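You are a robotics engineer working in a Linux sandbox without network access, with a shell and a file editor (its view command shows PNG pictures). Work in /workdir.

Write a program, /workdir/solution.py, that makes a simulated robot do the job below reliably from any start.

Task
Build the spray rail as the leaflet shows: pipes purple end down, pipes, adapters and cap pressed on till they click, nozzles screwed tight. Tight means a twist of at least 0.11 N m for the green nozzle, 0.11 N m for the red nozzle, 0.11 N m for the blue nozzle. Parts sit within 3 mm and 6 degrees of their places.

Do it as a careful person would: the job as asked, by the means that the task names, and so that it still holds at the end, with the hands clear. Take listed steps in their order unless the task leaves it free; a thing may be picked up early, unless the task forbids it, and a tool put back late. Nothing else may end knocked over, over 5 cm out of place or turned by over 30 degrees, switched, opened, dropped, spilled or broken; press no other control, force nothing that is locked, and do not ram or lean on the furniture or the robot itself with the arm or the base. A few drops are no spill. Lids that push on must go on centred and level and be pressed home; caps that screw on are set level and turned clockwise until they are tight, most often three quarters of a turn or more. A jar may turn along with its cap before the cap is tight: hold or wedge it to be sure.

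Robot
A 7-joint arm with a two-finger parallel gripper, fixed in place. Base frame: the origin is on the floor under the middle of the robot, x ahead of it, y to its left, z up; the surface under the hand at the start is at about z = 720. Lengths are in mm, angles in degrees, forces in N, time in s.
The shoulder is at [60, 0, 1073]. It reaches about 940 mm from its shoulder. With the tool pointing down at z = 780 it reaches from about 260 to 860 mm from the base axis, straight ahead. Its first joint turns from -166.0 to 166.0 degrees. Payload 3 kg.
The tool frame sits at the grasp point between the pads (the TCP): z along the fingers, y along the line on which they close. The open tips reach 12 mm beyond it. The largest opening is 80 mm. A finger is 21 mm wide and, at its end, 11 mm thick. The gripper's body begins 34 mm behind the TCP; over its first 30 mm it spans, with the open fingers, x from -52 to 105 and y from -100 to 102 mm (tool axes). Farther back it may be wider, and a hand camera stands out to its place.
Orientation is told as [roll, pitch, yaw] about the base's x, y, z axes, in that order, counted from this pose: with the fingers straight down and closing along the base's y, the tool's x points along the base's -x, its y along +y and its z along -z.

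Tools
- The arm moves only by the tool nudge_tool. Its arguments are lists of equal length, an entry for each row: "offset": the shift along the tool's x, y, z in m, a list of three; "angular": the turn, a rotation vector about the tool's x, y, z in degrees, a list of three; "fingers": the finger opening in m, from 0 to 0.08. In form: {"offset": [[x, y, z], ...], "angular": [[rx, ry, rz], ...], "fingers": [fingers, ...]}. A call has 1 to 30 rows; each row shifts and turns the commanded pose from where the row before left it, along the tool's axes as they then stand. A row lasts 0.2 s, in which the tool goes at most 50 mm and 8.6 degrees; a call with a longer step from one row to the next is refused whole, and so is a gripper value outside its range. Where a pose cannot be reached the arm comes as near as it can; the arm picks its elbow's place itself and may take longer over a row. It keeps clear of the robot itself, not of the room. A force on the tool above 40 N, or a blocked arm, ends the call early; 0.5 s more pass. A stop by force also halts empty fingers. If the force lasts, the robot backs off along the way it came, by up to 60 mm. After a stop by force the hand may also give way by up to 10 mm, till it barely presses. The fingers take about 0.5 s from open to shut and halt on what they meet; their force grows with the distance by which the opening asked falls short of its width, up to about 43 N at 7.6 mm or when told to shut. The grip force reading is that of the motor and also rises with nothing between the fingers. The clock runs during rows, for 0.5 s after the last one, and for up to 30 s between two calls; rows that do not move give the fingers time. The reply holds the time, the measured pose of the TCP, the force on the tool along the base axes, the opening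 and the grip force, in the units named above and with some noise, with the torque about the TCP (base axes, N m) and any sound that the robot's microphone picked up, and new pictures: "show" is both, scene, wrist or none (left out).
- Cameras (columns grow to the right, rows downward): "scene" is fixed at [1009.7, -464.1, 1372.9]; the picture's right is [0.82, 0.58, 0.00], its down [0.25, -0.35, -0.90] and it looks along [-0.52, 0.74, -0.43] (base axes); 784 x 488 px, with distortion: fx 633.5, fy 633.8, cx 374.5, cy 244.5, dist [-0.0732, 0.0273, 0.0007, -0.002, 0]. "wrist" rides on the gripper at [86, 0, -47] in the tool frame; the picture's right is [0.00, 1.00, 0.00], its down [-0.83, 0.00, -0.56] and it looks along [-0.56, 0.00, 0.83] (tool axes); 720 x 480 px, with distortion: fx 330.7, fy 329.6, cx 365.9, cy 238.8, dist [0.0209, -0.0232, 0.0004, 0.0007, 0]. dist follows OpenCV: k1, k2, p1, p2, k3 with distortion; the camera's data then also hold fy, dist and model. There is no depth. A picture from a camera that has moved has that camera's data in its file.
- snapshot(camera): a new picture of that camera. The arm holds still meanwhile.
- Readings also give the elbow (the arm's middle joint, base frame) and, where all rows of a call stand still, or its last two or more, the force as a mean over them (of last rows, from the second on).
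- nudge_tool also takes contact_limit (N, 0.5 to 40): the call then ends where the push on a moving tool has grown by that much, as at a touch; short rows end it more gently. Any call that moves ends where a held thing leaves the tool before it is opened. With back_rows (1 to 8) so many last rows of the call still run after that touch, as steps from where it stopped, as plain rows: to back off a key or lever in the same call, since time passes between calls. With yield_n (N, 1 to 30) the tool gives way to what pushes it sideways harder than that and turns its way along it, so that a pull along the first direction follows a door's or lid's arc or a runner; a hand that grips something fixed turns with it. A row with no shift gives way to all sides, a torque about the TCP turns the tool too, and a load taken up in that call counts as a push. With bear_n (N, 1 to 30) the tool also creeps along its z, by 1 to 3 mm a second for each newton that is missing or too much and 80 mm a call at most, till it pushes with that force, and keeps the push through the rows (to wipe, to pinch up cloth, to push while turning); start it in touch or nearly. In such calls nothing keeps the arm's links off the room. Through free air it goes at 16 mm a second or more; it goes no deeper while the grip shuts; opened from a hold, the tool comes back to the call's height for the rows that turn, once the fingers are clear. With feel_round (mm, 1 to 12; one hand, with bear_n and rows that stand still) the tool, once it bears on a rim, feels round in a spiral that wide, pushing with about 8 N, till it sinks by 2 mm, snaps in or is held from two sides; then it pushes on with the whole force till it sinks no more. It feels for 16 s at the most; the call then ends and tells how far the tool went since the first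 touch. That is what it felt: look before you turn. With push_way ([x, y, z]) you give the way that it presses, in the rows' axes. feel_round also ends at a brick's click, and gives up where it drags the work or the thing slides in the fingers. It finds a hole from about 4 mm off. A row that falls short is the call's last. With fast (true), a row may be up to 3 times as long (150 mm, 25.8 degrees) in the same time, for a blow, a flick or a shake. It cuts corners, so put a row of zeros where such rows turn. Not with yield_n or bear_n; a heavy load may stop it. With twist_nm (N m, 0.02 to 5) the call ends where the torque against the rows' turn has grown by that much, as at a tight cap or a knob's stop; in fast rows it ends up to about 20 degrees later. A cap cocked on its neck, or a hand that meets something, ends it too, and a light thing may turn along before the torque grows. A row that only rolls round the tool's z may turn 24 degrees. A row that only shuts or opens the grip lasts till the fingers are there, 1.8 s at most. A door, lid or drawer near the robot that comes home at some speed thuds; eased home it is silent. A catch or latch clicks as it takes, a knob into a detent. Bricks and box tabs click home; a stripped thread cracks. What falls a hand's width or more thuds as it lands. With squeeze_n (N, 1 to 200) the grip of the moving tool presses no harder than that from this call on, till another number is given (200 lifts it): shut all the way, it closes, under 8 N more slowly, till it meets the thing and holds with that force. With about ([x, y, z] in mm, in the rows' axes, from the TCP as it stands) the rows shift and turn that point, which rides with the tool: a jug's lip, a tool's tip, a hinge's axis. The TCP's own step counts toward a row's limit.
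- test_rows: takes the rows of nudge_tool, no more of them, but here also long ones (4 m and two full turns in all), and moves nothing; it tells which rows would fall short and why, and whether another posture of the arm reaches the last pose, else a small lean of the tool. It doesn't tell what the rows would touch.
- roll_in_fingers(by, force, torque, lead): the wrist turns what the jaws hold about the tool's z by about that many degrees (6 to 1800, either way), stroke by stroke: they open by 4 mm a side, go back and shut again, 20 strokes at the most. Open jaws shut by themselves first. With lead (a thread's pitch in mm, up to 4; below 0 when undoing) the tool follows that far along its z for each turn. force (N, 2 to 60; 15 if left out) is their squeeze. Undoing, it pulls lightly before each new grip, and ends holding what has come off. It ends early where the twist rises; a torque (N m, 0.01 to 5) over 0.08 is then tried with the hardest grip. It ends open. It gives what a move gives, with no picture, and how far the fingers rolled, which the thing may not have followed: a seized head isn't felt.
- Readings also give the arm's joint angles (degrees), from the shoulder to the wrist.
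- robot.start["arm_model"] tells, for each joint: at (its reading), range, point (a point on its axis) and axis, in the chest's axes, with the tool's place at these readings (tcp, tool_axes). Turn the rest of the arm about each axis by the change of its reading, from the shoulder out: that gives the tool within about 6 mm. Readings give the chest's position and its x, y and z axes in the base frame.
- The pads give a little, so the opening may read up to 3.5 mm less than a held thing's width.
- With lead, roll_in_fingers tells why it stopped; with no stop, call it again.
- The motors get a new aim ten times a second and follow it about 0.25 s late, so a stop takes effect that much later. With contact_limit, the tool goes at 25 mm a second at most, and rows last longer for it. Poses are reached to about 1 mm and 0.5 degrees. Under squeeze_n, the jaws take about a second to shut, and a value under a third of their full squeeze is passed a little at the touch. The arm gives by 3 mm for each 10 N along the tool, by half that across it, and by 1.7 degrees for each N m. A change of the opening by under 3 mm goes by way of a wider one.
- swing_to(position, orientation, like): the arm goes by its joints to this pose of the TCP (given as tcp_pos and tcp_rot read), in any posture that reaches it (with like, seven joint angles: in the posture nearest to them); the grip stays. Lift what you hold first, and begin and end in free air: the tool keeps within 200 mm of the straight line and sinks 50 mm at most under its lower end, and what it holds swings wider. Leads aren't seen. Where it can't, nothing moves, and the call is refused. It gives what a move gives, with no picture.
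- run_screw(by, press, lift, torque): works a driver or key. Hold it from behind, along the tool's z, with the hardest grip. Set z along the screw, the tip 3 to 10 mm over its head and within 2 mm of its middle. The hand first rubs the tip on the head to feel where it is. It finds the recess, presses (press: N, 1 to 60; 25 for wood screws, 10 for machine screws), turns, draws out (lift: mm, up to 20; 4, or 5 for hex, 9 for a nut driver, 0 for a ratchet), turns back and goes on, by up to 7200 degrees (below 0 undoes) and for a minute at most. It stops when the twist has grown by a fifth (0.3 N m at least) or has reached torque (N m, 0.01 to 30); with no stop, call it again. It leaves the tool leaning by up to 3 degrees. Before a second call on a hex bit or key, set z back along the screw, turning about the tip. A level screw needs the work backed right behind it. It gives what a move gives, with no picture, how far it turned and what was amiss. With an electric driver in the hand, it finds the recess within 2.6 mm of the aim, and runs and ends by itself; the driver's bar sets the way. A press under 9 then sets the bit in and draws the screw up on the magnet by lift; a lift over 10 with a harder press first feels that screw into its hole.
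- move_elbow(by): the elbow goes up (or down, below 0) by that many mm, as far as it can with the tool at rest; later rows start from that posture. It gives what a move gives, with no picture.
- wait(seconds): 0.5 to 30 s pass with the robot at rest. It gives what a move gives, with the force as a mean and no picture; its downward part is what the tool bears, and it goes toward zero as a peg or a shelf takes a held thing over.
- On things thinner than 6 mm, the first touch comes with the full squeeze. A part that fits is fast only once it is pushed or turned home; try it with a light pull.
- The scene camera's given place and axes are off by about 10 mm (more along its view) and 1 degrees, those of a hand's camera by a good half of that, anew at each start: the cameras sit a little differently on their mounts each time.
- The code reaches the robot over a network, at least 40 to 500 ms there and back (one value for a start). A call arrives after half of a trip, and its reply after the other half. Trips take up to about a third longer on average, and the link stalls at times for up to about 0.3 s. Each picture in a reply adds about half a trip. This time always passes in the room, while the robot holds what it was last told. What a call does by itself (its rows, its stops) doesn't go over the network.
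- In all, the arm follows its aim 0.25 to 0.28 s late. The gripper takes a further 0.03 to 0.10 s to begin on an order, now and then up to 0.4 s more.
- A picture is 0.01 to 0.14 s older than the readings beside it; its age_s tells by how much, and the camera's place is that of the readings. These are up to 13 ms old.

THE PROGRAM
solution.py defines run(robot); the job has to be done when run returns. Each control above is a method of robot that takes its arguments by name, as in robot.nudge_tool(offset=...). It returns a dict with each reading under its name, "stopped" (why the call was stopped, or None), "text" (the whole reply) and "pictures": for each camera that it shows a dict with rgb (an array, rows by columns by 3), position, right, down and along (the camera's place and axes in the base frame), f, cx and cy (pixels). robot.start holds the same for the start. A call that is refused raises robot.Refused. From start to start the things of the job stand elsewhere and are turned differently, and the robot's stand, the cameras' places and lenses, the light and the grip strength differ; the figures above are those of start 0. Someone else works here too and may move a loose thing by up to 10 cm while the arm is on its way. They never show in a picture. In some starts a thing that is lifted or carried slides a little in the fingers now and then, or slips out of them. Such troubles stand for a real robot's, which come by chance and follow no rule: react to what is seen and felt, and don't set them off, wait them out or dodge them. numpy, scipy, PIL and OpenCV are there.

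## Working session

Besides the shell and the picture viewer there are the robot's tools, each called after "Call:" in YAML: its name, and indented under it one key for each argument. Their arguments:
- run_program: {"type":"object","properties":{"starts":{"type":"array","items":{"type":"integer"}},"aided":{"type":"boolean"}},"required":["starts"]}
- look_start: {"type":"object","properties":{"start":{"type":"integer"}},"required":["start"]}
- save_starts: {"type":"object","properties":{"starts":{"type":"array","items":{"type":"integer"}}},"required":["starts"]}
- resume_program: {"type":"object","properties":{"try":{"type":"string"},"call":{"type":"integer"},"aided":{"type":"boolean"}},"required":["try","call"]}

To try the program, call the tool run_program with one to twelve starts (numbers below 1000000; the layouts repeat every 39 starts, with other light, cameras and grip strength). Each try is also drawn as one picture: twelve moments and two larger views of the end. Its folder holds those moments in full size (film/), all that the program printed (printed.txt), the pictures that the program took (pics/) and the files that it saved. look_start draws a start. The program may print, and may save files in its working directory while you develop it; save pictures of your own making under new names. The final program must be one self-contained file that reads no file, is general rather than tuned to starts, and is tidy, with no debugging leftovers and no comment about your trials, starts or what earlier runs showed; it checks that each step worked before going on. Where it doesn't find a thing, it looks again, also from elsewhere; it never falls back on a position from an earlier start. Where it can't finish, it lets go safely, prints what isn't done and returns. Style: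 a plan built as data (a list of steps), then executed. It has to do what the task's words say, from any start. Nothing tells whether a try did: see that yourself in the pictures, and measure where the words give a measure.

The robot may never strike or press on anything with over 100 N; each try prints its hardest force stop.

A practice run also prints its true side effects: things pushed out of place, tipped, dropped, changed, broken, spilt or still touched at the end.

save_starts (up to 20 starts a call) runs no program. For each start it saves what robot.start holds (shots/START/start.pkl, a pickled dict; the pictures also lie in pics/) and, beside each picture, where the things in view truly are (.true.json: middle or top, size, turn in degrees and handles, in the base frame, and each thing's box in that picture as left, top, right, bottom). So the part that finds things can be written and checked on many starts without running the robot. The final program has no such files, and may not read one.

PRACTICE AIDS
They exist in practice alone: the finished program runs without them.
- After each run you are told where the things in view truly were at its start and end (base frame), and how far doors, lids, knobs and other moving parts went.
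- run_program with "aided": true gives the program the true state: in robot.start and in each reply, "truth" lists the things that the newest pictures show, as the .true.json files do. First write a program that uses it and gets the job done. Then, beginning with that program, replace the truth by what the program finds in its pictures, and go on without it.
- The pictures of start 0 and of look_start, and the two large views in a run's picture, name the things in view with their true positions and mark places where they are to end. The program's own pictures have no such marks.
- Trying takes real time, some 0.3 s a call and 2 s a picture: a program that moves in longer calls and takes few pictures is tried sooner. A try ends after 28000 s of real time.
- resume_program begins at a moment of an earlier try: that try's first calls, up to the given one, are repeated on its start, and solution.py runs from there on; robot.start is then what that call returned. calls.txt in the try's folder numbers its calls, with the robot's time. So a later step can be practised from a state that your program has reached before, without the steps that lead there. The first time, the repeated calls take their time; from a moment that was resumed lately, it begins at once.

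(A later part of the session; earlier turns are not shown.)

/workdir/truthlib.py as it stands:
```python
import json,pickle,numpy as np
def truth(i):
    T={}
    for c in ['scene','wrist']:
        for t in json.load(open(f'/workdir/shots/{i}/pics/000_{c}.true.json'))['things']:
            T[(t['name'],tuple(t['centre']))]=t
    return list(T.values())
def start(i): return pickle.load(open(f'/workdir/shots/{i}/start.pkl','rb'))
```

```bash
cd /workdir && ls src && wc -l src/*.py dev.py devlib.py && cat build.sh && cat src/a_base.py src/k_arm.py
```

```text
a_base.py
b_view.py
c_rail.py
d_calib.py
e_shape.py
f_fit.py
g_bench.py
h_parts.py
j_plan.py
k_arm.py
l_scene.py
m_hand.py
n_work.py
   83 src/a_base.py
  112 src/b_view.py
   80 src/c_rail.py
   64 src/d_calib.py
  114 src/e_shape.py
  128 src/f_fit.py
  133 src/g_bench.py
   92 src/h_parts.py
  141 src/j_plan.py
  132 src/k_arm.py
  187 src/l_scene.py
  171 src/m_hand.py
  317 src/n_work.py
  101 dev.py
   84 devlib.py
 1939 total
#!/bin/bash
# usage: build.sh [extra.py ...]   (dev build with logging)
cd /workdir; cat src/*.py dev.py "$@" > solution.py; python -c "import ast;ast.parse(open('solution.py').read())"
"""Builds the spray rail: pipes, adapters, screens, nozzles and cap, in the order of the leaflet.

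Lengths are in mm, angles in degrees, forces in N. Every part is a solid of revolution; its pose is
the middle of its lower end (its foot) and the direction of its axis.
"""
import copy
from dataclasses import dataclass, replace

import cv2
import numpy as np
from scipy.optimize import least_squares
from scipy.spatial.transform import Rotation

UP = np.array([0.0, 0.0, 1.0])
TOOL_DOWN = np.diag([-1.0, 1.0, -1.0])
SHOULDER = np.array([60.0, 0.0, 1073.0])
TABLE_Z = 720.0


class Trouble(Exception):
    """A step did not work out; the text says what was seen or felt."""


# ---------------------------------------------------------------- geometry

def unit(v):
    return v / np.maximum(np.linalg.norm(v, axis=-1, keepdims=True), 1e-9)


def turn(vector):
    return Rotation.from_rotvec(vector, degrees=True).as_matrix()


def turn_vector(matrix):
    return Rotation.from_matrix(matrix).as_rotvec(degrees=True)


def level(angle):
    """The horizontal unit vector at this angle from the base's x."""
    return np.array([np.cos(np.radians(angle)), np.sin(np.radians(angle)), 0.0])


def bearing(v):
    return np.degrees(np.arctan2(v[1], v[0]))


def angle_between(a, b):
    return np.degrees(np.arctan2(np.linalg.norm(np.cross(a, b)), a @ b))


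def shortest_turn(a, b):
    """The rotation vector that takes direction a to direction b."""
    return unit(np.cross(a, b)) * angle_between(a, b)


def at_height(point, z):
    return np.array([point[0], point[1], z], float)


def attitude(heading, pitch=0.0):
    """Tool axes: the hand's camera looks towards the heading; a positive pitch lifts the camera."""
    return turn(heading * UP) @ turn([0.0, pitch, 0.0]) @ TOOL_DOWN


def heading_and_lean(position, axes):
    """Splits tool axes into a heading, unwrapped to suit the last joint, and a lean from the vertical."""
    lean = shortest_turn(-UP, axes[:, 2])
    heading = turn_vector(turn(-lean) @ axes @ TOOL_DOWN)[2]
    outward = bearing(position - SHOULDER)
    return outward + (heading - outward + 135) % 360 - 135, lean


def reach_margin(position, axes):
    """How far (mm, or degrees for the last joint) a pose is inside what the arm can do."""
    flange = position - 207 * axes[:, 2] - SHOULDER
    along = flange @ axes[:, 2]
    across = np.linalg.norm(flange - along * axes[:, 2])
    stretch = np.hypot(along, across - 88)
    heading = heading_and_lean(position, axes)[0] - bearing(position - SHOULDER)
    inner = min(np.linalg.norm(flange[:2]), np.linalg.norm((position - SHOULDER)[:2])) - 240
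    return min(705 - stretch, inner, heading + 105, 195 - heading)


# ---------------------------------------------------------------- the arm

STILL = np.zeros((2, 3))
SIDEWAYS_GIVE = 0.15


def poses_between(start, end, step):
    """Tool poses from one to another: round the shoulder rather than past it, easing in and out of long moves."""
    def polar(point, axes):
        heading, lean = heading_and_lean(point, axes)
        return np.r_[bearing(point - SHOULDER), np.linalg.norm((point - SHOULDER)[:2]), point[2], heading, lean]

    first, last = polar(*start), polar(*end)
    change = last - first
    length = np.linalg.norm([np.radians(change[0]) * max(first[1], last[1]), change[1], change[2]])
    turning = abs(change[3]) + np.linalg.norm(change[4:])
    count = int(np.ceil(max(length / step, turning / 8, 1)))
    speeds = np.ones(count) if count < 3 or step < 10 else np.r_[0.5, np.ones(count - 1), 0.5]
    poses = []
    for share in np.cumsum(speeds) / speeds.sum():
        around, out, z, heading, *lean = first + share * change
        poses.append((at_height(SHOULDER + out * level(around), z), turn(lean) @ attitude(heading)))
    return poses


def rows_through(poses):
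    """The shifts and turns, in tool axes, that lead from each pose to the next."""
    return [(axes.T @ (there - here), turn_vector(axes.T @ next_axes))
            for (here, axes), (there, next_axes) in zip(poses, poses[1:])]


class Arm:
    """Moves the tool to poses in the base frame and keeps the newest readings."""

    def __init__(self, robot):
        self.robot = robot
        self.opening = 80.0
        self.sounds = []
        self.read(robot.start)

    def read(self, reply):
        self.position = np.array(reply["tcp_pos"], float)
        self.axes = Rotation.from_euler("xyz", reply["tcp_rot"], degrees=True).as_matrix() @ TOOL_DOWN
        self.force = np.array(reply["wrist_force"], float)
        self.twist = reply["moment"][2]
        self.gap = reply["finger_gap"]
        self.elbow_swing = abs(reply["joint angles"][2])
        self.stopped = reply.get("stopped") or ("a link touched something" if "leant on" in reply["text"] else None)
        self.fell_short = "out of reach" in reply["text"]
        self.sounds += [line for line in reply["text"].splitlines() if line.startswith("heard")]

    @property
    def pose(self):
        return self.position, self.axes

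    @property
    def heading(self):
        return heading_and_lean(*self.pose)[0]

    def heard(self, *words):
        return any(word in sound for sound in self.sounds for word in words)

    def arguments(self, rows):
        shifts, turns = np.array(rows, float).transpose(1, 0, 2)
        return dict(offset=(shifts / 1000).tolist(), angular=turns.tolist(), fingers=[self.opening / 1000] * len(rows))

    def run_rows(self, rows, **options):
        """Rows are (shift, turn) in tool axes. Tells whether they ran to their end."""
        for first in range(0, len(rows), 30):
            self.read(self.robot.nudge_tool(**self.arguments(rows[first:first + 30]), **options))
            if self.stopped or self.fell_short:
                return False
        return True

    def set_fingers(self, opening, **options):
        self.opening = float(np.clip(opening, 0, 80))
        self.run_rows([STILL], **options)

    def relief(self):
        """The shift that takes away the present sideways push on the tool."""
        return SIDEWAYS_GIVE * self.force * [1, 1, 0] @ self.axes

    def bear(self, force, rows, **options):
        """Pushes straight down with a force."""
        first = STILL if "feel_round" in options else (self.relief(), STILL[1])
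        return self.run_rows([first] + [STILL] * (rows - 1), bear_n=force, push_way=(-UP @ self.axes).tolist(), **options)

    def roll(self, angle, step, **options):
        """Turns the tool clockwise about its own axis, by at most step degrees a row."""
        count = int(np.ceil(abs(angle) / step))
        shift = self.relief() if options else STILL[0]
        return self.run_rows([(shift * (row == 0), [0, 0, angle / count]) for row in range(count)], **options)

    def raise_elbow(self):
        if self.elbow_swing > 20:
            self.read(self.robot.move_elbow(by=200))

    def move(self, position, axes=None, step=40.0, **options):
        poses = poses_between(self.pose, (position, self.axes if axes is None else axes), step)
        return self.run_rows(rows_through([self.pose] + poses), **options)

    def move_freely(self, position, axes=None, step=40.0, **options):
        """A move through free air, which has to arrive."""
        for _ in range(3):
            if self.move(position, axes, step, **options):
                return
            if self.stopped:
                raise Trouble(f"the arm was stopped on its way ({self.stopped})")
        if np.linalg.norm(self.position - position) > 8:
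            raise Trouble("the arm could not reach a place")

    def settle(self, position, axes, tolerance=0.6, **options):
        """Moves to a pose and corrects what the joints' friction leaves."""
        for _ in range(5):
            self.move_freely(position, axes, 4 if options else 15, **options)
            miss = position - self.position
            if np.linalg.norm(miss * [1, 1, 0.6]) < tolerance and np.linalg.norm(turn_vector(self.axes.T @ axes)) < 0.7:
                break

    def can_reach(self, *stations):
        """Asks the robot whether it could go through these poses."""
        poses = [self.pose]
        for station in stations:
            leg = poses_between(poses[-1], station, 40)
            poses += leg[::-int(np.ceil(len(leg) / 9))][::-1]
        return "every row is in reach" in self.robot.test_rows(**self.arguments(rows_through(poses)))["text"]

    def picture(self):
        self.read(self.robot.wait(seconds=0.5))
        return View(self.robot.snapshot(camera="wrist")["pictures"]["wrist"], self.pose, self.gap)
```

```bash
cd /workdir && cat src/n_work.py
```

```text
# ---------------------------------------------------------------- fitting parts

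# How far a part's foot goes below the top of the one under it, and how far the hand may lean to fit it.
SEAT_DEPTHS = {"pipe": 19.0, "adapter": 18.2, "cap": 18.5, "screen": 24.2, "nozzle": 12.0}
MOST_LEAN = {"pipe": 30, "adapter": 50, "cap": 50, "screen": 60, "nozzle": 50}
THREAD_LENGTH, THREAD_PITCH, FREE_TURN = 4.4, 1.5, 850.0
NOZZLE_GRIP = 14.5
SEATED_TWIST, LEAST_TWIST, AIMED_TWIST = 0.085, 0.125, 0.165


@dataclass(eq=False)
class Joint:
    """A part, the one that it goes on or into, and its pose when it is home."""
    part: Part
    mate: Part
    seat: Pose

    @property
    def depth(self):
        return SEAT_DEPTHS[self.part.shape.kind]

    @property
    def begun(self):
        """Whether the part already rests in or on its mate."""
        pose = self.part.pose
        return bool(pose) and pose.tilt < 10 and np.linalg.norm(pose.foot - self.seat.foot) < self.depth + 5


def upper_end(part):
    """The end of a fitted part that stays in sight."""
    return part.shape.above(part.shape.height - {"pipe": 28, "screen": 2}.get(part.shape.kind, 50))


class Fitter:
    """Puts parts on the rail."""

    def __init__(self, arm, scene):
        self.arm, self.scene, self.hand = arm, scene, Hand(arm, scene)

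    def is_shut_in_later(self, joint, joints):
        """Whether the parts that go on the rail before it would leave the hand too little room at a part."""
        part, earlier = joint.part, joints[:joints.index(joint)]
        built = [thing for other in earlier for thing in replace(other.part, pose=other.seat).obstacles()]
        if min([thing.distance(part.pose.foot + 70 * UP) for thing in built], default=999) > 200:
            return False
        width, obstacles = WIDTHS[part.shape.kind], self.scene.bench.obstacles + built
        easy = [grip for cost, grip in grips(part) if cost < (12 if part.pose.tilt < 45 else 40)]
        return not any(stance.cost < 30 for grip in easy for stance in stances(grip, part.pose, width, obstacles, 0))

    def keep_in_reach(self, joint, joints):
        """Moves a part away from the rail now if it could not be taken there when its turn comes."""
        for _ in range(ATTEMPTS):
            try:
                if joint.part.pose and self.is_shut_in_later(joint, joints):
                    self.hand.restage(joint.part)
                return
            except Trouble as trouble:
                print(f"{joint.part.name}: {trouble}")
                self.recover(joint)

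    def sight_mate(self, joint, view, pose):
        """Moves a joint's seat to where a picture shows the mate, with the part at a pose in front of it."""
        shape, mate = joint.part.shape, upper_end(joint.mate)
        matcher = Matcher([view], [cylinder(pose, shape.radius + 1, shape.height)])
        seen = matcher.fit(mate, joint.mate.pose, level_freedoms(2.5))
        if matcher.likeness(mate, seen) > LIKELY:
            joint.seat = Pose(at_height(seen.foot, joint.seat.foot[2]), UP)

    def depth_reached(self, joint):
        return joint.depth - joint.part.grip.from_tool(*self.arm.pose).foot[2] + joint.seat.foot[2]

    def offer(self, joint):
        """Fetches a part and sets it into its place with a light push. Gives the hand's stance."""
        arm, part, kind = self.arm, joint.part, joint.part.shape.kind
        short_of_seat = {"screen": 8.0, "nozzle": THREAD_LENGTH}.get(kind, 0.0)
        stance = self.hand.fetch(part, Pose(joint.seat.at(short_of_seat), UP), MOST_LEAN[kind])
        view = self.hand.hover(part, Pose(joint.seat.at(joint.depth), UP), stance.axes)
        self.sight_mate(joint, view, part.grip.from_tool(*arm.pose))
        position, axes = realign(stance.axes, part.grip, joint.seat)
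        arm.settle(position + (joint.depth + 5) * UP, axes)
        arm.sounds.clear()
        arm.bear(4 if kind == "screen" else 6, 10)
        if self.depth_reached(joint) < 3 and self.hand.holds(part):
            arm.bear(8, 3, feel_round=4)
        if not self.hand.holds(part):
            raise Trouble("it left the fingers")
        if self.depth_reached(joint) < 2.5:
            raise Trouble("it did not go in")
        return stance

    def regrip(self, joint):
        """Takes hold of a part that rests in its place. Gives the hand's stance."""
        part = joint.part
        carry = self.hand.plan(part, [joint.seat], 30)
        if not carry:
            raise Trouble("the hand has no room to take it again")
        self.arm.opening = carry.pick.opening
        self.scene.go_to(carry.pick.position + 40 * UP, carry.pick.axes)
        self.hand.close_in(part, carry.pick.position, carry.pick.axes)
        self.arm.sounds.clear()
        return carry.pick

    def ease_off(self):
        """Takes the push off again, so that the hand stays put when it opens."""
        self.arm.bear(1.5, 4 if self.arm.force[2] < 9 else 8)

    def sight_part(self, joint):
        """Looks for a part in its place and notes its pose. Gives its height above the seat, or None."""
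        part, shape, view = joint.part, upper_end(joint.part), self.scene.look()
        matcher = Matcher([view])
        pose = matcher.fit(shape, Pose(joint.seat.at(joint.depth / 2), UP), freedoms([(joint.depth / 2 + 4) * UP]))
        pose = matcher.fit(shape, pose, freedoms([2 * view.tool[1][:, 1], 2 * UP]))
        part.pose = pose if matcher.likeness(shape, pose) > LIKELY else None
        return pose.foot[2] - joint.seat.foot[2] if part.pose else None

    def confirm(self, joint, highest):
        height = self.sight_part(joint)
        if height is None:
            raise Trouble("it is not to be seen in its place")
        if height > highest:
            raise Trouble(f"it stands {height:.1f} mm too high")

    def resists_pull(self):
        start = self.arm.position[2]
        self.arm.move(self.arm.position + 8 * UP, step=1, contact_limit=5)
        resisted = bool(self.arm.stopped) and self.arm.position[2] < start + 2.5
        self.arm.bear(20, 10)
        self.ease_off()
        return resisted

    def press(self, joint):
        """Presses a pipe, an adapter or the cap on till it clicks. One that binds is let go, so that it can right itself."""
        arm = self.arm
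        stance = self.regrip(joint) if joint.begun else self.offer(joint)
        for force in (13, 20, 26, 30):
            arm.bear(force, 6)
            if arm.heard("snap", "click"):
                break
        depth = self.depth_reached(joint)
        self.ease_off()
        home = arm.heard("snap", "click") or (depth > joint.depth - 3 and self.resists_pull())
        if home or depth > 8:
            self.hand.let_go(joint.part, stance.opening)
            self.confirm(joint, 3 if home else joint.depth)
        if not home:
            raise Trouble("it did not click")

    def drop(self, joint):
        """Lets a screen slide into its adapter; one that sticks is pushed down with the shut fingers."""
        arm = self.arm
        if joint.begun:
            arm.set_fingers(3)
            self.scene.go_to(joint.part.top + 20 * UP, attitude(heading_and_lean(*arm.pose)[0]))
            arm.bear(4, 10)
            self.ease_off()
            arm.opening = 32
            arm.move_freely(arm.position + 55 * UP, step=12)
        else:
            stance = self.offer(joint)
            self.ease_off()
            self.hand.let_go(joint.part, stance.opening)
        self.confirm(joint, 4.5)

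    def screw(self, joint):
        """Sets a nozzle on its thread, runs it down stroke by stroke and tightens it."""
        arm, part, resumed = self.arm, joint.part, joint.begun
        if not resumed:
            stance = self.offer(joint)
            self.ease_off()
            self.hand.let_go(part, stance.opening)
            self.confirm(joint, joint.depth - 2)
        opening, place = WIDTHS["nozzle"] + 12, joint.seat.at(NOZZLE_GRIP)
        first, last = turning_range(place, self.scene.obstacles(part), opening)
        arm.opening = opening
        self.scene.go_to(place + 40 * UP, attitude(first))
        arm.settle(place + THREAD_LENGTH * UP, attitude(first), 1.5, contact_limit=4)
        turned, seated = 0.0, False
        while turned < 1800:
            self.grip_nozzle(part, place + max(THREAD_LENGTH - THREAD_PITCH * turned / 360, 0) * UP, first)
            if seated:
                twist = self.tighten(first - last)
                if twist > LEAST_TWIST:
                    self.hand.let_go(part, opening)
                    return self.confirm(joint, 2.5)
                seated = twist > 0.05
            else:
                free = 0 if resumed else np.clip(FREE_TURN - turned, 0, first - last)
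                seated = not (arm.roll(free, 15, bear_n=4, twist_nm=SEATED_TWIST)
                              and arm.roll(first - last - free, 6, bear_n=4, twist_nm=SEATED_TWIST))
            turned += max(first - arm.heading, 30)
            self.hand.open(part, opening)
            arm.roll(arm.heading - (first + last) / 2, 23)
            arm.raise_elbow()
            arm.roll(arm.heading - first, 23)
        raise Trouble("it keeps turning without getting tight")

    def grip_nozzle(self, part, position, heading):
        self.arm.settle(position, attitude(heading), 0.8)
        part.pose = Pose(position - NOZZLE_GRIP * UP, UP)
        self.hand.shut_on(part)

    def tighten(self, sweep):
        """Turns the held nozzle in small steps, pressing so that the adapter stays put. Gives the twist that it took."""
        arm, twists = self.arm, []
        for force in (10, 18, 26):
            arm.bear(force, 4)
        for _ in range(int(min(sweep, 72) / 4)):
            arm.roll(4, 2, bear_n=26)
            twists.append(arm.twist)
            if len(twists) >= 4 and np.mean(twists[-4:]) > AIMED_TWIST:
                break
        self.ease_off()
        return np.mean(twists[-4:] if len(twists) < 10 else twists[-6:])

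    def recover(self, joint):
        """After a trouble: frees the hand, and finds out where the part is now."""
        arm, hand, load = self.arm, self.hand, self.scene.load
        if load and hand.holds(load):
            try:
                hand.lift()
                return hand.put_aside(load)
            except Trouble as trouble:
                print(f"{load.name}: {trouble}")
                load = self.scene.load
        near = arm.position
        arm.set_fingers(max(arm.opening, arm.gap + 12, 32))
        arm.move(*raised(*arm.pose, arm.position[2] + 40), step=10)
        if load:
            load.grip = None
        if not joint.part.pose and np.linalg.norm((near - joint.seat.foot)[:2]) < 60:
            self.sight_part(joint)
        for part in {joint.part, load} - {None}:
            if not part.pose:
                self.scene.find(part, near)


# ---------------------------------------------------------------- the plan

@dataclass(frozen=True)
class Step:
    """What to do with a part, and at which socket, counted from the inlet."""
    action: str
    part: str
    socket: int


PLAN = [
    Step("press", "short riser", 1), Step("press", "long riser", 0),
    Step("press", "stub pipe", 3), Step("press", "medium riser", 2),
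    Step("press", "purple adapter", 1), Step("press", "black adapter", 0), Step("press", "grey adapter", 2),
    Step("drop", "first screen", 0), Step("drop", "second screen", 1), Step("drop", "third screen", 2),
    Step("screw", "red nozzle", 1), Step("screw", "blue nozzle", 2), Step("screw", "green nozzle", 0),
    Step("press", "flush cap", 3),
]
ATTEMPTS = 6


def kit():
    """The parts by name. Of the two charcoal adapters, the darker is listed first."""
    charcoal = adapter("charcoal")
    parts = [Part(name, pipe(length), "purple")
             for name, length in (("long riser", 125), ("medium riser", 100), ("short riser", 75), ("stub pipe", 52))]
    parts += [Part("purple adapter", adapter("purple"), "purple"), Part("black adapter", charcoal, "charcoal"),
              Part("grey adapter", charcoal, "charcoal"), Part("flush cap", CAP, "white")]
    parts += [Part(f"{paint} nozzle", nozzle(paint), paint) for paint in ("red", "green", "blue")]
    parts += [Part(f"{number} screen", SCREEN, "yellow") for number in ("first", "second", "third")]
    return {part.name: part for part in parts}


def joints_of(plan, parts, bench):
    """For each step, the joint that it makes. A nozzle's seat is counted from the screen, but it goes on the adapter."""
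    tops = [Part("socket", SOCKET, "white", Pose(at_height(floor, SOCKET_RIM_Z - SOCKET.height), UP))
            for floor in bench.sockets]
    heights, joints = [SOCKET_RIM_Z] * len(tops), []
    for step in plan:
        part = parts[step.part]
        seat = Pose(at_height(bench.sockets[step.socket], heights[step.socket] - SEAT_DEPTHS[part.shape.kind]), UP)
        joints.append(Joint(part, tops[step.socket], seat))
        heights[step.socket] = seat.foot[2] + part.shape.height
        if part.shape.kind != "screen":
            tops[step.socket] = part
    return joints


def execute(step, joint, fitter):
    for _ in range(ATTEMPTS):
        try:
            if not joint.part.pose:
                fitter.scene.find(joint.part, fitter.scene.bench.rail.middle)
            if not joint.part.pose:
                break
            getattr(fitter, step.action)(joint)
            joint.part.pose, joint.part.fitted = joint.seat, True
            return
        except Trouble as trouble:
            print(f"{step.part}: {trouble}")
            fitter.recover(joint)
    raise Trouble(f"the {step.part} could not be fitted")


def run(robot):
    arm, parts = Arm(robot), kit()
    scene = Scene(arm, list(parts.values()))
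    try:
        scene.survey()
        fitter = Fitter(arm, scene)
        joints = joints_of(PLAN, parts, scene.bench)
        for joint in joints:
            fitter.keep_in_reach(joint, joints)
        for step, joint in zip(PLAN, joints):
            execute(step, joint, fitter)
    except Trouble as trouble:
        print(f"Stopped: {trouble}")
    arm.set_fingers(max(arm.opening, 40))
    arm.move(*raised(*arm.pose, 1050), step=20)
    left = [step.part for step in PLAN if not parts[step.part].fitted]
    print(f"Not done: {', '.join(left)}" if left else "The spray rail is built.")
```

```bash
cd /workdir && cat src/j_plan.py src/m_hand.py
```

```text
# ---------------------------------------------------------------- choosing grips

BODY_BLOCKS = [(-27, 27, -100, 102, -60, -34), (-32, 32, -100, 102, -110, -60), (-55, -28, -16, 16, -86, -45),
               (74, 109, -13, 13, -86, -49), (30, 80, -10, 10, -100, -70)]
# Balls (x, y, z, radius): the bulges of the gripper's housing, its plug, the flange's side arm and the wrist.
BODY_BALLS = np.array([(0, 56, -78.5, 55), (0, -54, -84, 53.5), (0, -80, -112, 16), (40, 40, -132, 32), (58, 58, -132, 28)]
                      + [(0, 0, z, 56) for z in range(-115, -290, -25)])
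# Balls (to the left of the wrist, back towards the elbow, radius) round the forearm.
FOREARM_BALLS = np.array([(-5, 0, 66), (40, 0, 66), (85, 0, 66), (85, 70, 55), (55, 150, 60), (0, 230, 70)])
ELBOW_SWINGS = (-22, 0, 22)
BODY = np.vstack([block_points(block, 9 - block[5] / 8) for block in BODY_BLOCKS] + [BODY_BALLS[:, :3]])
FINGER = np.vstack([block_points(block, 7) for block in FINGER_BLOCKS])
MARGINS = np.r_[np.full(2 * len(FINGER), 1.5), np.full(len(BODY) - len(BODY_BALLS), 3.5), BODY_BALLS[:, 3] + 3.5,
                np.tile(FOREARM_BALLS[:, 2] + 3.5, len(ELBOW_SWINGS))]
WIDTHS = {"pipe": 26.7, "adapter": 33.4, "cap": 33.4, "nozzle": 25.0, "screen": 16.0}


def forearm_points(position, axes):
    """The middles of the forearm's balls, with the elbow up or swung to either side."""
    along, forearm = axes[:, 2], position - SHOULDER
    for _ in range(3):
        left = unit(np.cross(forearm, along))
        wrist = position - 210 * along - 88 * np.cross(along, left)
        reach = wrist - SHOULDER
        length = np.linalg.norm(reach)
        bend = np.arccos(min((length ** 2 + 393 ** 2 - 327 ** 2) / (2 * length * 393), 1)) + np.radians(12)
        forearm = np.cos(bend) * reach / length - np.sin(bend) * unit(UP - reach * reach[2] / length ** 2)
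    balls = wrist + FOREARM_BALLS[:, :2] @ [left, -forearm] - position
    return position + np.vstack(balls @ turn(np.outer(ELBOW_SWINGS, along)))


def hand_points(position, axes, opening):
    """Points on the fingers, the gripper's body and the forearm; each needs its margin of room."""
    finger = FINGER + [0, opening / 2, 0]
    return np.vstack([position + np.vstack([finger, finger * [1, -1, 1], BODY]) @ axes.T, forearm_points(position, axes)])


def clearances(position, axes, obstacles, opening):
    """For each obstacle near it, how much more room the hand has than it needs."""
    points = hand_points(position, axes, opening)
    return np.array([(thing.distance(points) - MARGINS).min() for thing in obstacles] + [100])


def room(position, axes, obstacles, opening=80):
    return clearances(position, axes, obstacles, opening).min()


def lean_of(axes):
    return angle_between(axes[:, 2], -UP)


def tool_pose(held, target, spin):
    """The tool pose that puts a held part at a target pose, turned by spin about the part's axis."""
    def frame(axis, side):
        side = unit(side - (side @ axis) * axis)
        return np.c_[np.cross(side, axis), side, axis]

    side = np.cross(UP, target.axis) if abs(target.axis[2]) < 0.999 else np.array([0.0, 1.0, 0.0])
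    axes = turn(spin * target.axis) @ frame(target.axis, side) @ frame(held.axis, np.array([0.0, 1.0, 0.0])).T
    return target.foot - axes @ held.foot, axes


def realign(axes, held, target):
    """The tool pose nearest to these axes that puts a held part at a target pose."""
    axes = turn(shortest_turn(axes @ held.axis, target.axis)) @ axes
    return target.foot - axes @ held.foot, axes


@dataclass
class Stance:
    """A pose of the hand at a part, with the opening that it has room for and how awkward it is."""
    cost: float
    position: np.ndarray
    axes: np.ndarray
    opening: float


def stances(held, target, width, obstacles, lift, most_lean=70):
    """The poses, best first, in which the hand could hold a part at a target pose and lift it from there."""
    poses = [tool_pose(held, target, spin) for spin in range(0, 360, 10)]
    poses = [(position, axes, min(reach_margin(position, axes), reach_margin(position + lift * UP, axes)))
             for position, axes in poses if lean_of(axes) <= most_lean and abs(axes[2, 1]) < 0.45]
    poses = [pose for pose in poses if pose[2] >= 0]
    obstacles, found = [thing for thing in obstacles if thing.distance(target.foot + 130 * UP) < 330], []
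    for slack in (16, 9):
        if not poses:
            break
        points = np.array([hand_points(position, axes, width + slack) for position, axes, _ in poses])
        spares = np.array([(thing.distance(points) - MARGINS).min(1) for thing in obstacles]).T
        for (position, axes, reach), spare in zip(poses, spares):
            if spare.min() >= 0:
                sight = np.linspace(position + 40 * UP + axes @ CAMERA_MOUNT, target.at(8), 12)[:-1]
                blind = any(thing.distance(sight).min() < 4 for thing in obstacles)
                wrist_turn = abs(heading_and_lean(position, axes)[0] - bearing(position - SHOULDER) - 45)
                crowding = (np.maximum(12 - spare, 0) ** 2).sum() / 10 + 8 * (slack < 16)
                cost = crowding + 0.15 * max(40 - reach, 0) + 30 * abs(axes[2, 1]) + 4 * blind + 0.01 * wrist_turn
                found.append(Stance(cost, position, axes, width + slack))
        poses = [pose for pose, spare in zip(poses, spares) if -4 < spare.min() < 0]
    return sorted(found, key=lambda stance: stance.cost)


def slant_cost(lean):
    return 0.3 * lean + lean ** 2 / 100


def grips(part):
    """Ways to hold a part as it rests now, the easiest first: their awkwardness, and the part's pose in tool axes."""
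    shape, tilt, found = part.shape, part.pose.tilt, []
    lying, inverted = 45 < tilt < 135, tilt >= 135
    for slant in np.arange(-180, 180, 10):
        lean = abs(tilt - abs(slant))
        if lean > 62 or (lying and abs(slant) > 75):
            continue
        axis = np.array([np.sin(np.radians(slant)), 0, -np.cos(np.radians(slant))])
        across = np.array([-axis[2], 0, axis[0]])
        heights = {"pipe": [shape.height - 11, shape.height - 4], "adapter": [20, 25], "cap": [20, 26],
                   "nozzle": [17.5, 22], "screen": [30, 33] if abs(slant) < 35 else [25, 29]}[shape.kind]
        offsets = np.sign(slant) * np.array([0, 3.5, 7, 10]) if lying else (0, -4, 4)
        for order, height in enumerate([9] if inverted else heights):
            for offset in offsets:
                cost = slant_cost(lean) + 10 * order + abs(offset) * (0.5 if lying else 2.5)
                found.append((cost, Pose(offset * across - height * axis, axis)))
    return sorted(found, key=lambda grip: grip[0])


def eased(grip, angle):
    """A grip as if the part stood this much nearer to the line of the fingers."""
    return Pose(grip.foot, turn(angle * unit(shortest_turn(grip.axis, -UP))) @ grip.axis)


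def turning_range(position, obstacles, opening):
    """The highest and lowest heading of the widest sweep that the upright hand can make at a place."""
    headings = bearing(position - SHOULDER) + np.arange(-65, 156, 5)
    free = [reach_margin(position, attitude(heading)) > 0 and room(position, attitude(heading), obstacles, opening) > 2
            for heading in headings]
    first, last = best_run(np.where(free, 1, -100))
    if last - first < 7:
        raise Trouble("there is no room to turn the hand")
    return headings[last - 1], headings[first]


# ---------------------------------------------------------------- fetching parts

HOVER = 40.0


@dataclass
class Carry:
    """How to take a part somewhere: the grip, the hand's stances at both ends, and the pose that is aimed at."""
    cost: float
    grip: Pose
    pick: Stance
    place: Stance
    target: Pose
    easing: float


class Hand:
    """Takes hold of parts, carries them and lets them go."""

    def __init__(self, arm, scene):
        self.arm, self.scene = arm, scene
        self.blocked = []

    def was_blocked(self, stance):
        return any(np.linalg.norm(stance.position - position) < 15 and np.linalg.norm(turn_vector(axes.T @ stance.axes)) < 15
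                   for position, axes in self.blocked)

    def reachable(self, options):
        """The first of the best few stances that the arm can get into and out of."""
        options = [stance for stance in options if not self.was_blocked(stance)]
        return next((stance for stance in options[:5] if self.arm.can_reach(
            raised(stance.position, stance.axes, stance.position[2] + 130), (stance.position, stance.axes))), None)

    def plan(self, part, targets, most_lean, most_easing=0.0):
        """The least awkward way to take a part to one of some poses, if there is any."""
        obstacles, width, best = self.scene.obstacles(part), WIDTHS[part.shape.kind], None
        for grip_cost, grip in grips(part):
            endings = [(target, easing, abs(angle_between(grip.axis, -UP) - easing - target.tilt))
                       for target in targets for easing in np.unique([0, most_easing / 2, most_easing])]
            endings = [(grip_cost + slant_cost(lean) + 2 * easing, target, easing)
                       for target, easing, lean in endings if lean <= most_lean + 0.1]
            picks = None
            for cost, target, easing in sorted(endings, key=lambda ending: ending[0]):
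                if best and cost >= best.cost:
                    break
                picks = stances(grip, part.pose, width, obstacles, 130) if picks is None else picks
                places = picks and stances(eased(grip, easing), target, width, obstacles, 60)
                if places and not (best and cost + picks[0].cost + places[0].cost >= best.cost):
                    pick, place = self.reachable(picks), self.reachable(places)
                    if pick and place and not (best and cost + pick.cost + place.cost >= best.cost):
                        best = Carry(cost + pick.cost + place.cost, grip, pick, place, target, easing)
        return best

    def holds(self, part):
        width = WIDTHS[part.shape.kind]
        return self.arm.opening == 0 and 0.5 * width < self.arm.gap < width + 2.5

    def take(self, part, grip, stance):
        """Goes to a part, looks at it twice on the way down and shuts the fingers on it."""
        arm, scene = self.arm, self.scene
        scene.go_over(stance.position + 110 * UP, stance.axes)
        arm.opening = stance.opening
        for height in (55, 0):
            if not scene.check():
                raise Trouble("something has been moved")
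            position, axes = realign(stance.axes, grip, part.pose)
            if height:
                arm.move_freely(position + height * UP, axes, step=15)
        self.close_in(part, position, axes)

    def close_in(self, part, position, axes):
        """Goes down over a part by feel. A pose in which the hand meets something is not planned again."""
        self.blocked.append((position, axes))
        self.arm.settle(position + 22 * UP, axes, 2.0, contact_limit=4)
        self.arm.settle(position, axes, 1.0, contact_limit=4)
        self.blocked.pop()
        self.shut_on(part)

    def shut_on(self, part):
        self.arm.set_fingers(0, squeeze_n=15 if part.shape.kind == "screen" else 200)
        if not self.holds(part):
            raise Trouble(f"the fingers shut to {self.arm.gap:.0f} mm")
        grip = part.pose.in_tool(*self.arm.pose)
        part.grip, part.pose = Pose(grip.foot * [1, 0, 1], unit(grip.axis * [1, 0, 1])), None

    def lift(self):
        """Draws the held part straight up, off any peg."""
        if not self.arm.move(self.arm.position + 26 * UP, step=5, contact_limit=12):
            raise Trouble("it did not come up freely")

    def hover(self, part, pose, axes, easing=0.0):
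        """Holds the part above a pose and sees whether it has slid in the fingers. Gives the picture."""
        self.scene.go_to(*realign(axes, eased(part.grip, easing), Pose(pose.at(0) + HOVER * UP, pose.axis)))
        view = self.scene.look()
        if not self.holds(part):
            raise Trouble("it is no longer in the fingers")
        matcher, (position, axes), shape = Matcher([view]), self.arm.pose, part.shape
        expected, fits = part.grip.from_tool(position, axes), []
        along, across, pivot = expected.axis, np.cross(axes[:, 1], expected.axis), axes[:, 1]
        lever = expected.at(shape.height / 2) - position
        for trust, shifts, turns in ((1.0, [1.2 * across], []), (0.9, [12 * along], []), (0.75, [12 * along], [12 * pivot]),
                                     (0.62, [10 * across, 16 * along], [30 * pivot])):
            pose = matcher.fit(shape, expected, freedoms(shifts, turns, lever), 4)
            fits.append((trust * matcher.likeness(shape, pose), pose))
        score, pose = max(fits, key=lambda fit: fit[0])
        if score < 0.08:
            raise Trouble("it does not sit properly in the fingers")
        part.grip = pose.in_tool(position, axes)
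        return view

    def open(self, part, opening):
        part.pose, part.grip = part.grip.from_tool(*self.arm.pose), None
        self.arm.set_fingers(opening)

    def let_go(self, part, opening):
        """Opens the fingers where they are and rises clear of the part."""
        self.open(part, opening)
        self.arm.move_freely(self.arm.position + 55 * UP, step=12)

    def set_down(self, part, target, stance, easing):
        """Puts the held part on the table and sees where it has come to rest."""
        self.hover(part, target, stance.axes, easing)
        position, axes = realign(stance.axes, eased(part.grip, easing), target)
        self.arm.move_freely(position + 20 * UP, axes, step=10)
        self.arm.move(position - 2 * UP * (target.tilt < 45), axes, step=2, contact_limit=3.5)
        self.let_go(part, stance.opening)
        part.pose = Pose(at_height(part.pose.foot, TABLE_Z + part.shape.radius * (target.tilt > 45)), target.axis)
        self.scene.check()

    def restage(self, part):
        """Moves a part to a free place, upright, or lying if it stood on its head. Tells whether it could."""
        shape = part.shape
        rests = [(0, UP)] if part.pose.tilt < 135 else [(18, level(angle)) for angle in range(0, 360, 45)]
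        most_easing = 0.4 * np.degrees(np.arctan2(2 * shape.corners[1, 0], shape.height)) * (part.pose.tilt > 45)
        for spot in self.scene.free_spots(part.pose.foot):
            carry = self.plan(part, [Pose(spot + z * UP, axis) for z, axis in rests], 62, most_easing)
            if carry:
                self.take(part, carry.grip, carry.pick)
                self.lift()
                self.set_down(part, carry.target, carry.place, carry.easing)
                return True
        return False

    def put_aside(self, part):
        """Stands the held part on a free place."""
        for spot in self.scene.free_spots(self.arm.position):
            target = Pose(spot, UP)
            stance = self.reachable(stances(part.grip, target, WIDTHS[part.shape.kind], self.scene.obstacles(), 60))
            if stance:
                return self.set_down(part, target, stance, 0)
        raise Trouble("there is no place to put it down")

    def make_room_round(self, part):
        neighbours = [(np.linalg.norm(other.pose.foot - part.pose.foot), other) for other in self.scene.loose()]
        neighbours = sorted([pair for pair in neighbours if pair[1] is not part], key=lambda pair: pair[0])
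        if not any(distance < 130 and self.restage(other) for distance, other in neighbours):
            raise Trouble("the hand has no room to take it")

    def fetch(self, part, seat, most_lean):
        """Takes a part in a grip that suits its seat, moving it or its neighbours first if need be."""
        for _ in range(4):
            carry = self.plan(part, [seat], most_lean)
            if carry:
                self.take(part, carry.grip, carry.pick)
                self.lift()
                return carry.place
            if not self.restage(part):
                self.make_room_round(part)
        raise Trouble("it cannot be taken in a grip that suits its place")
```

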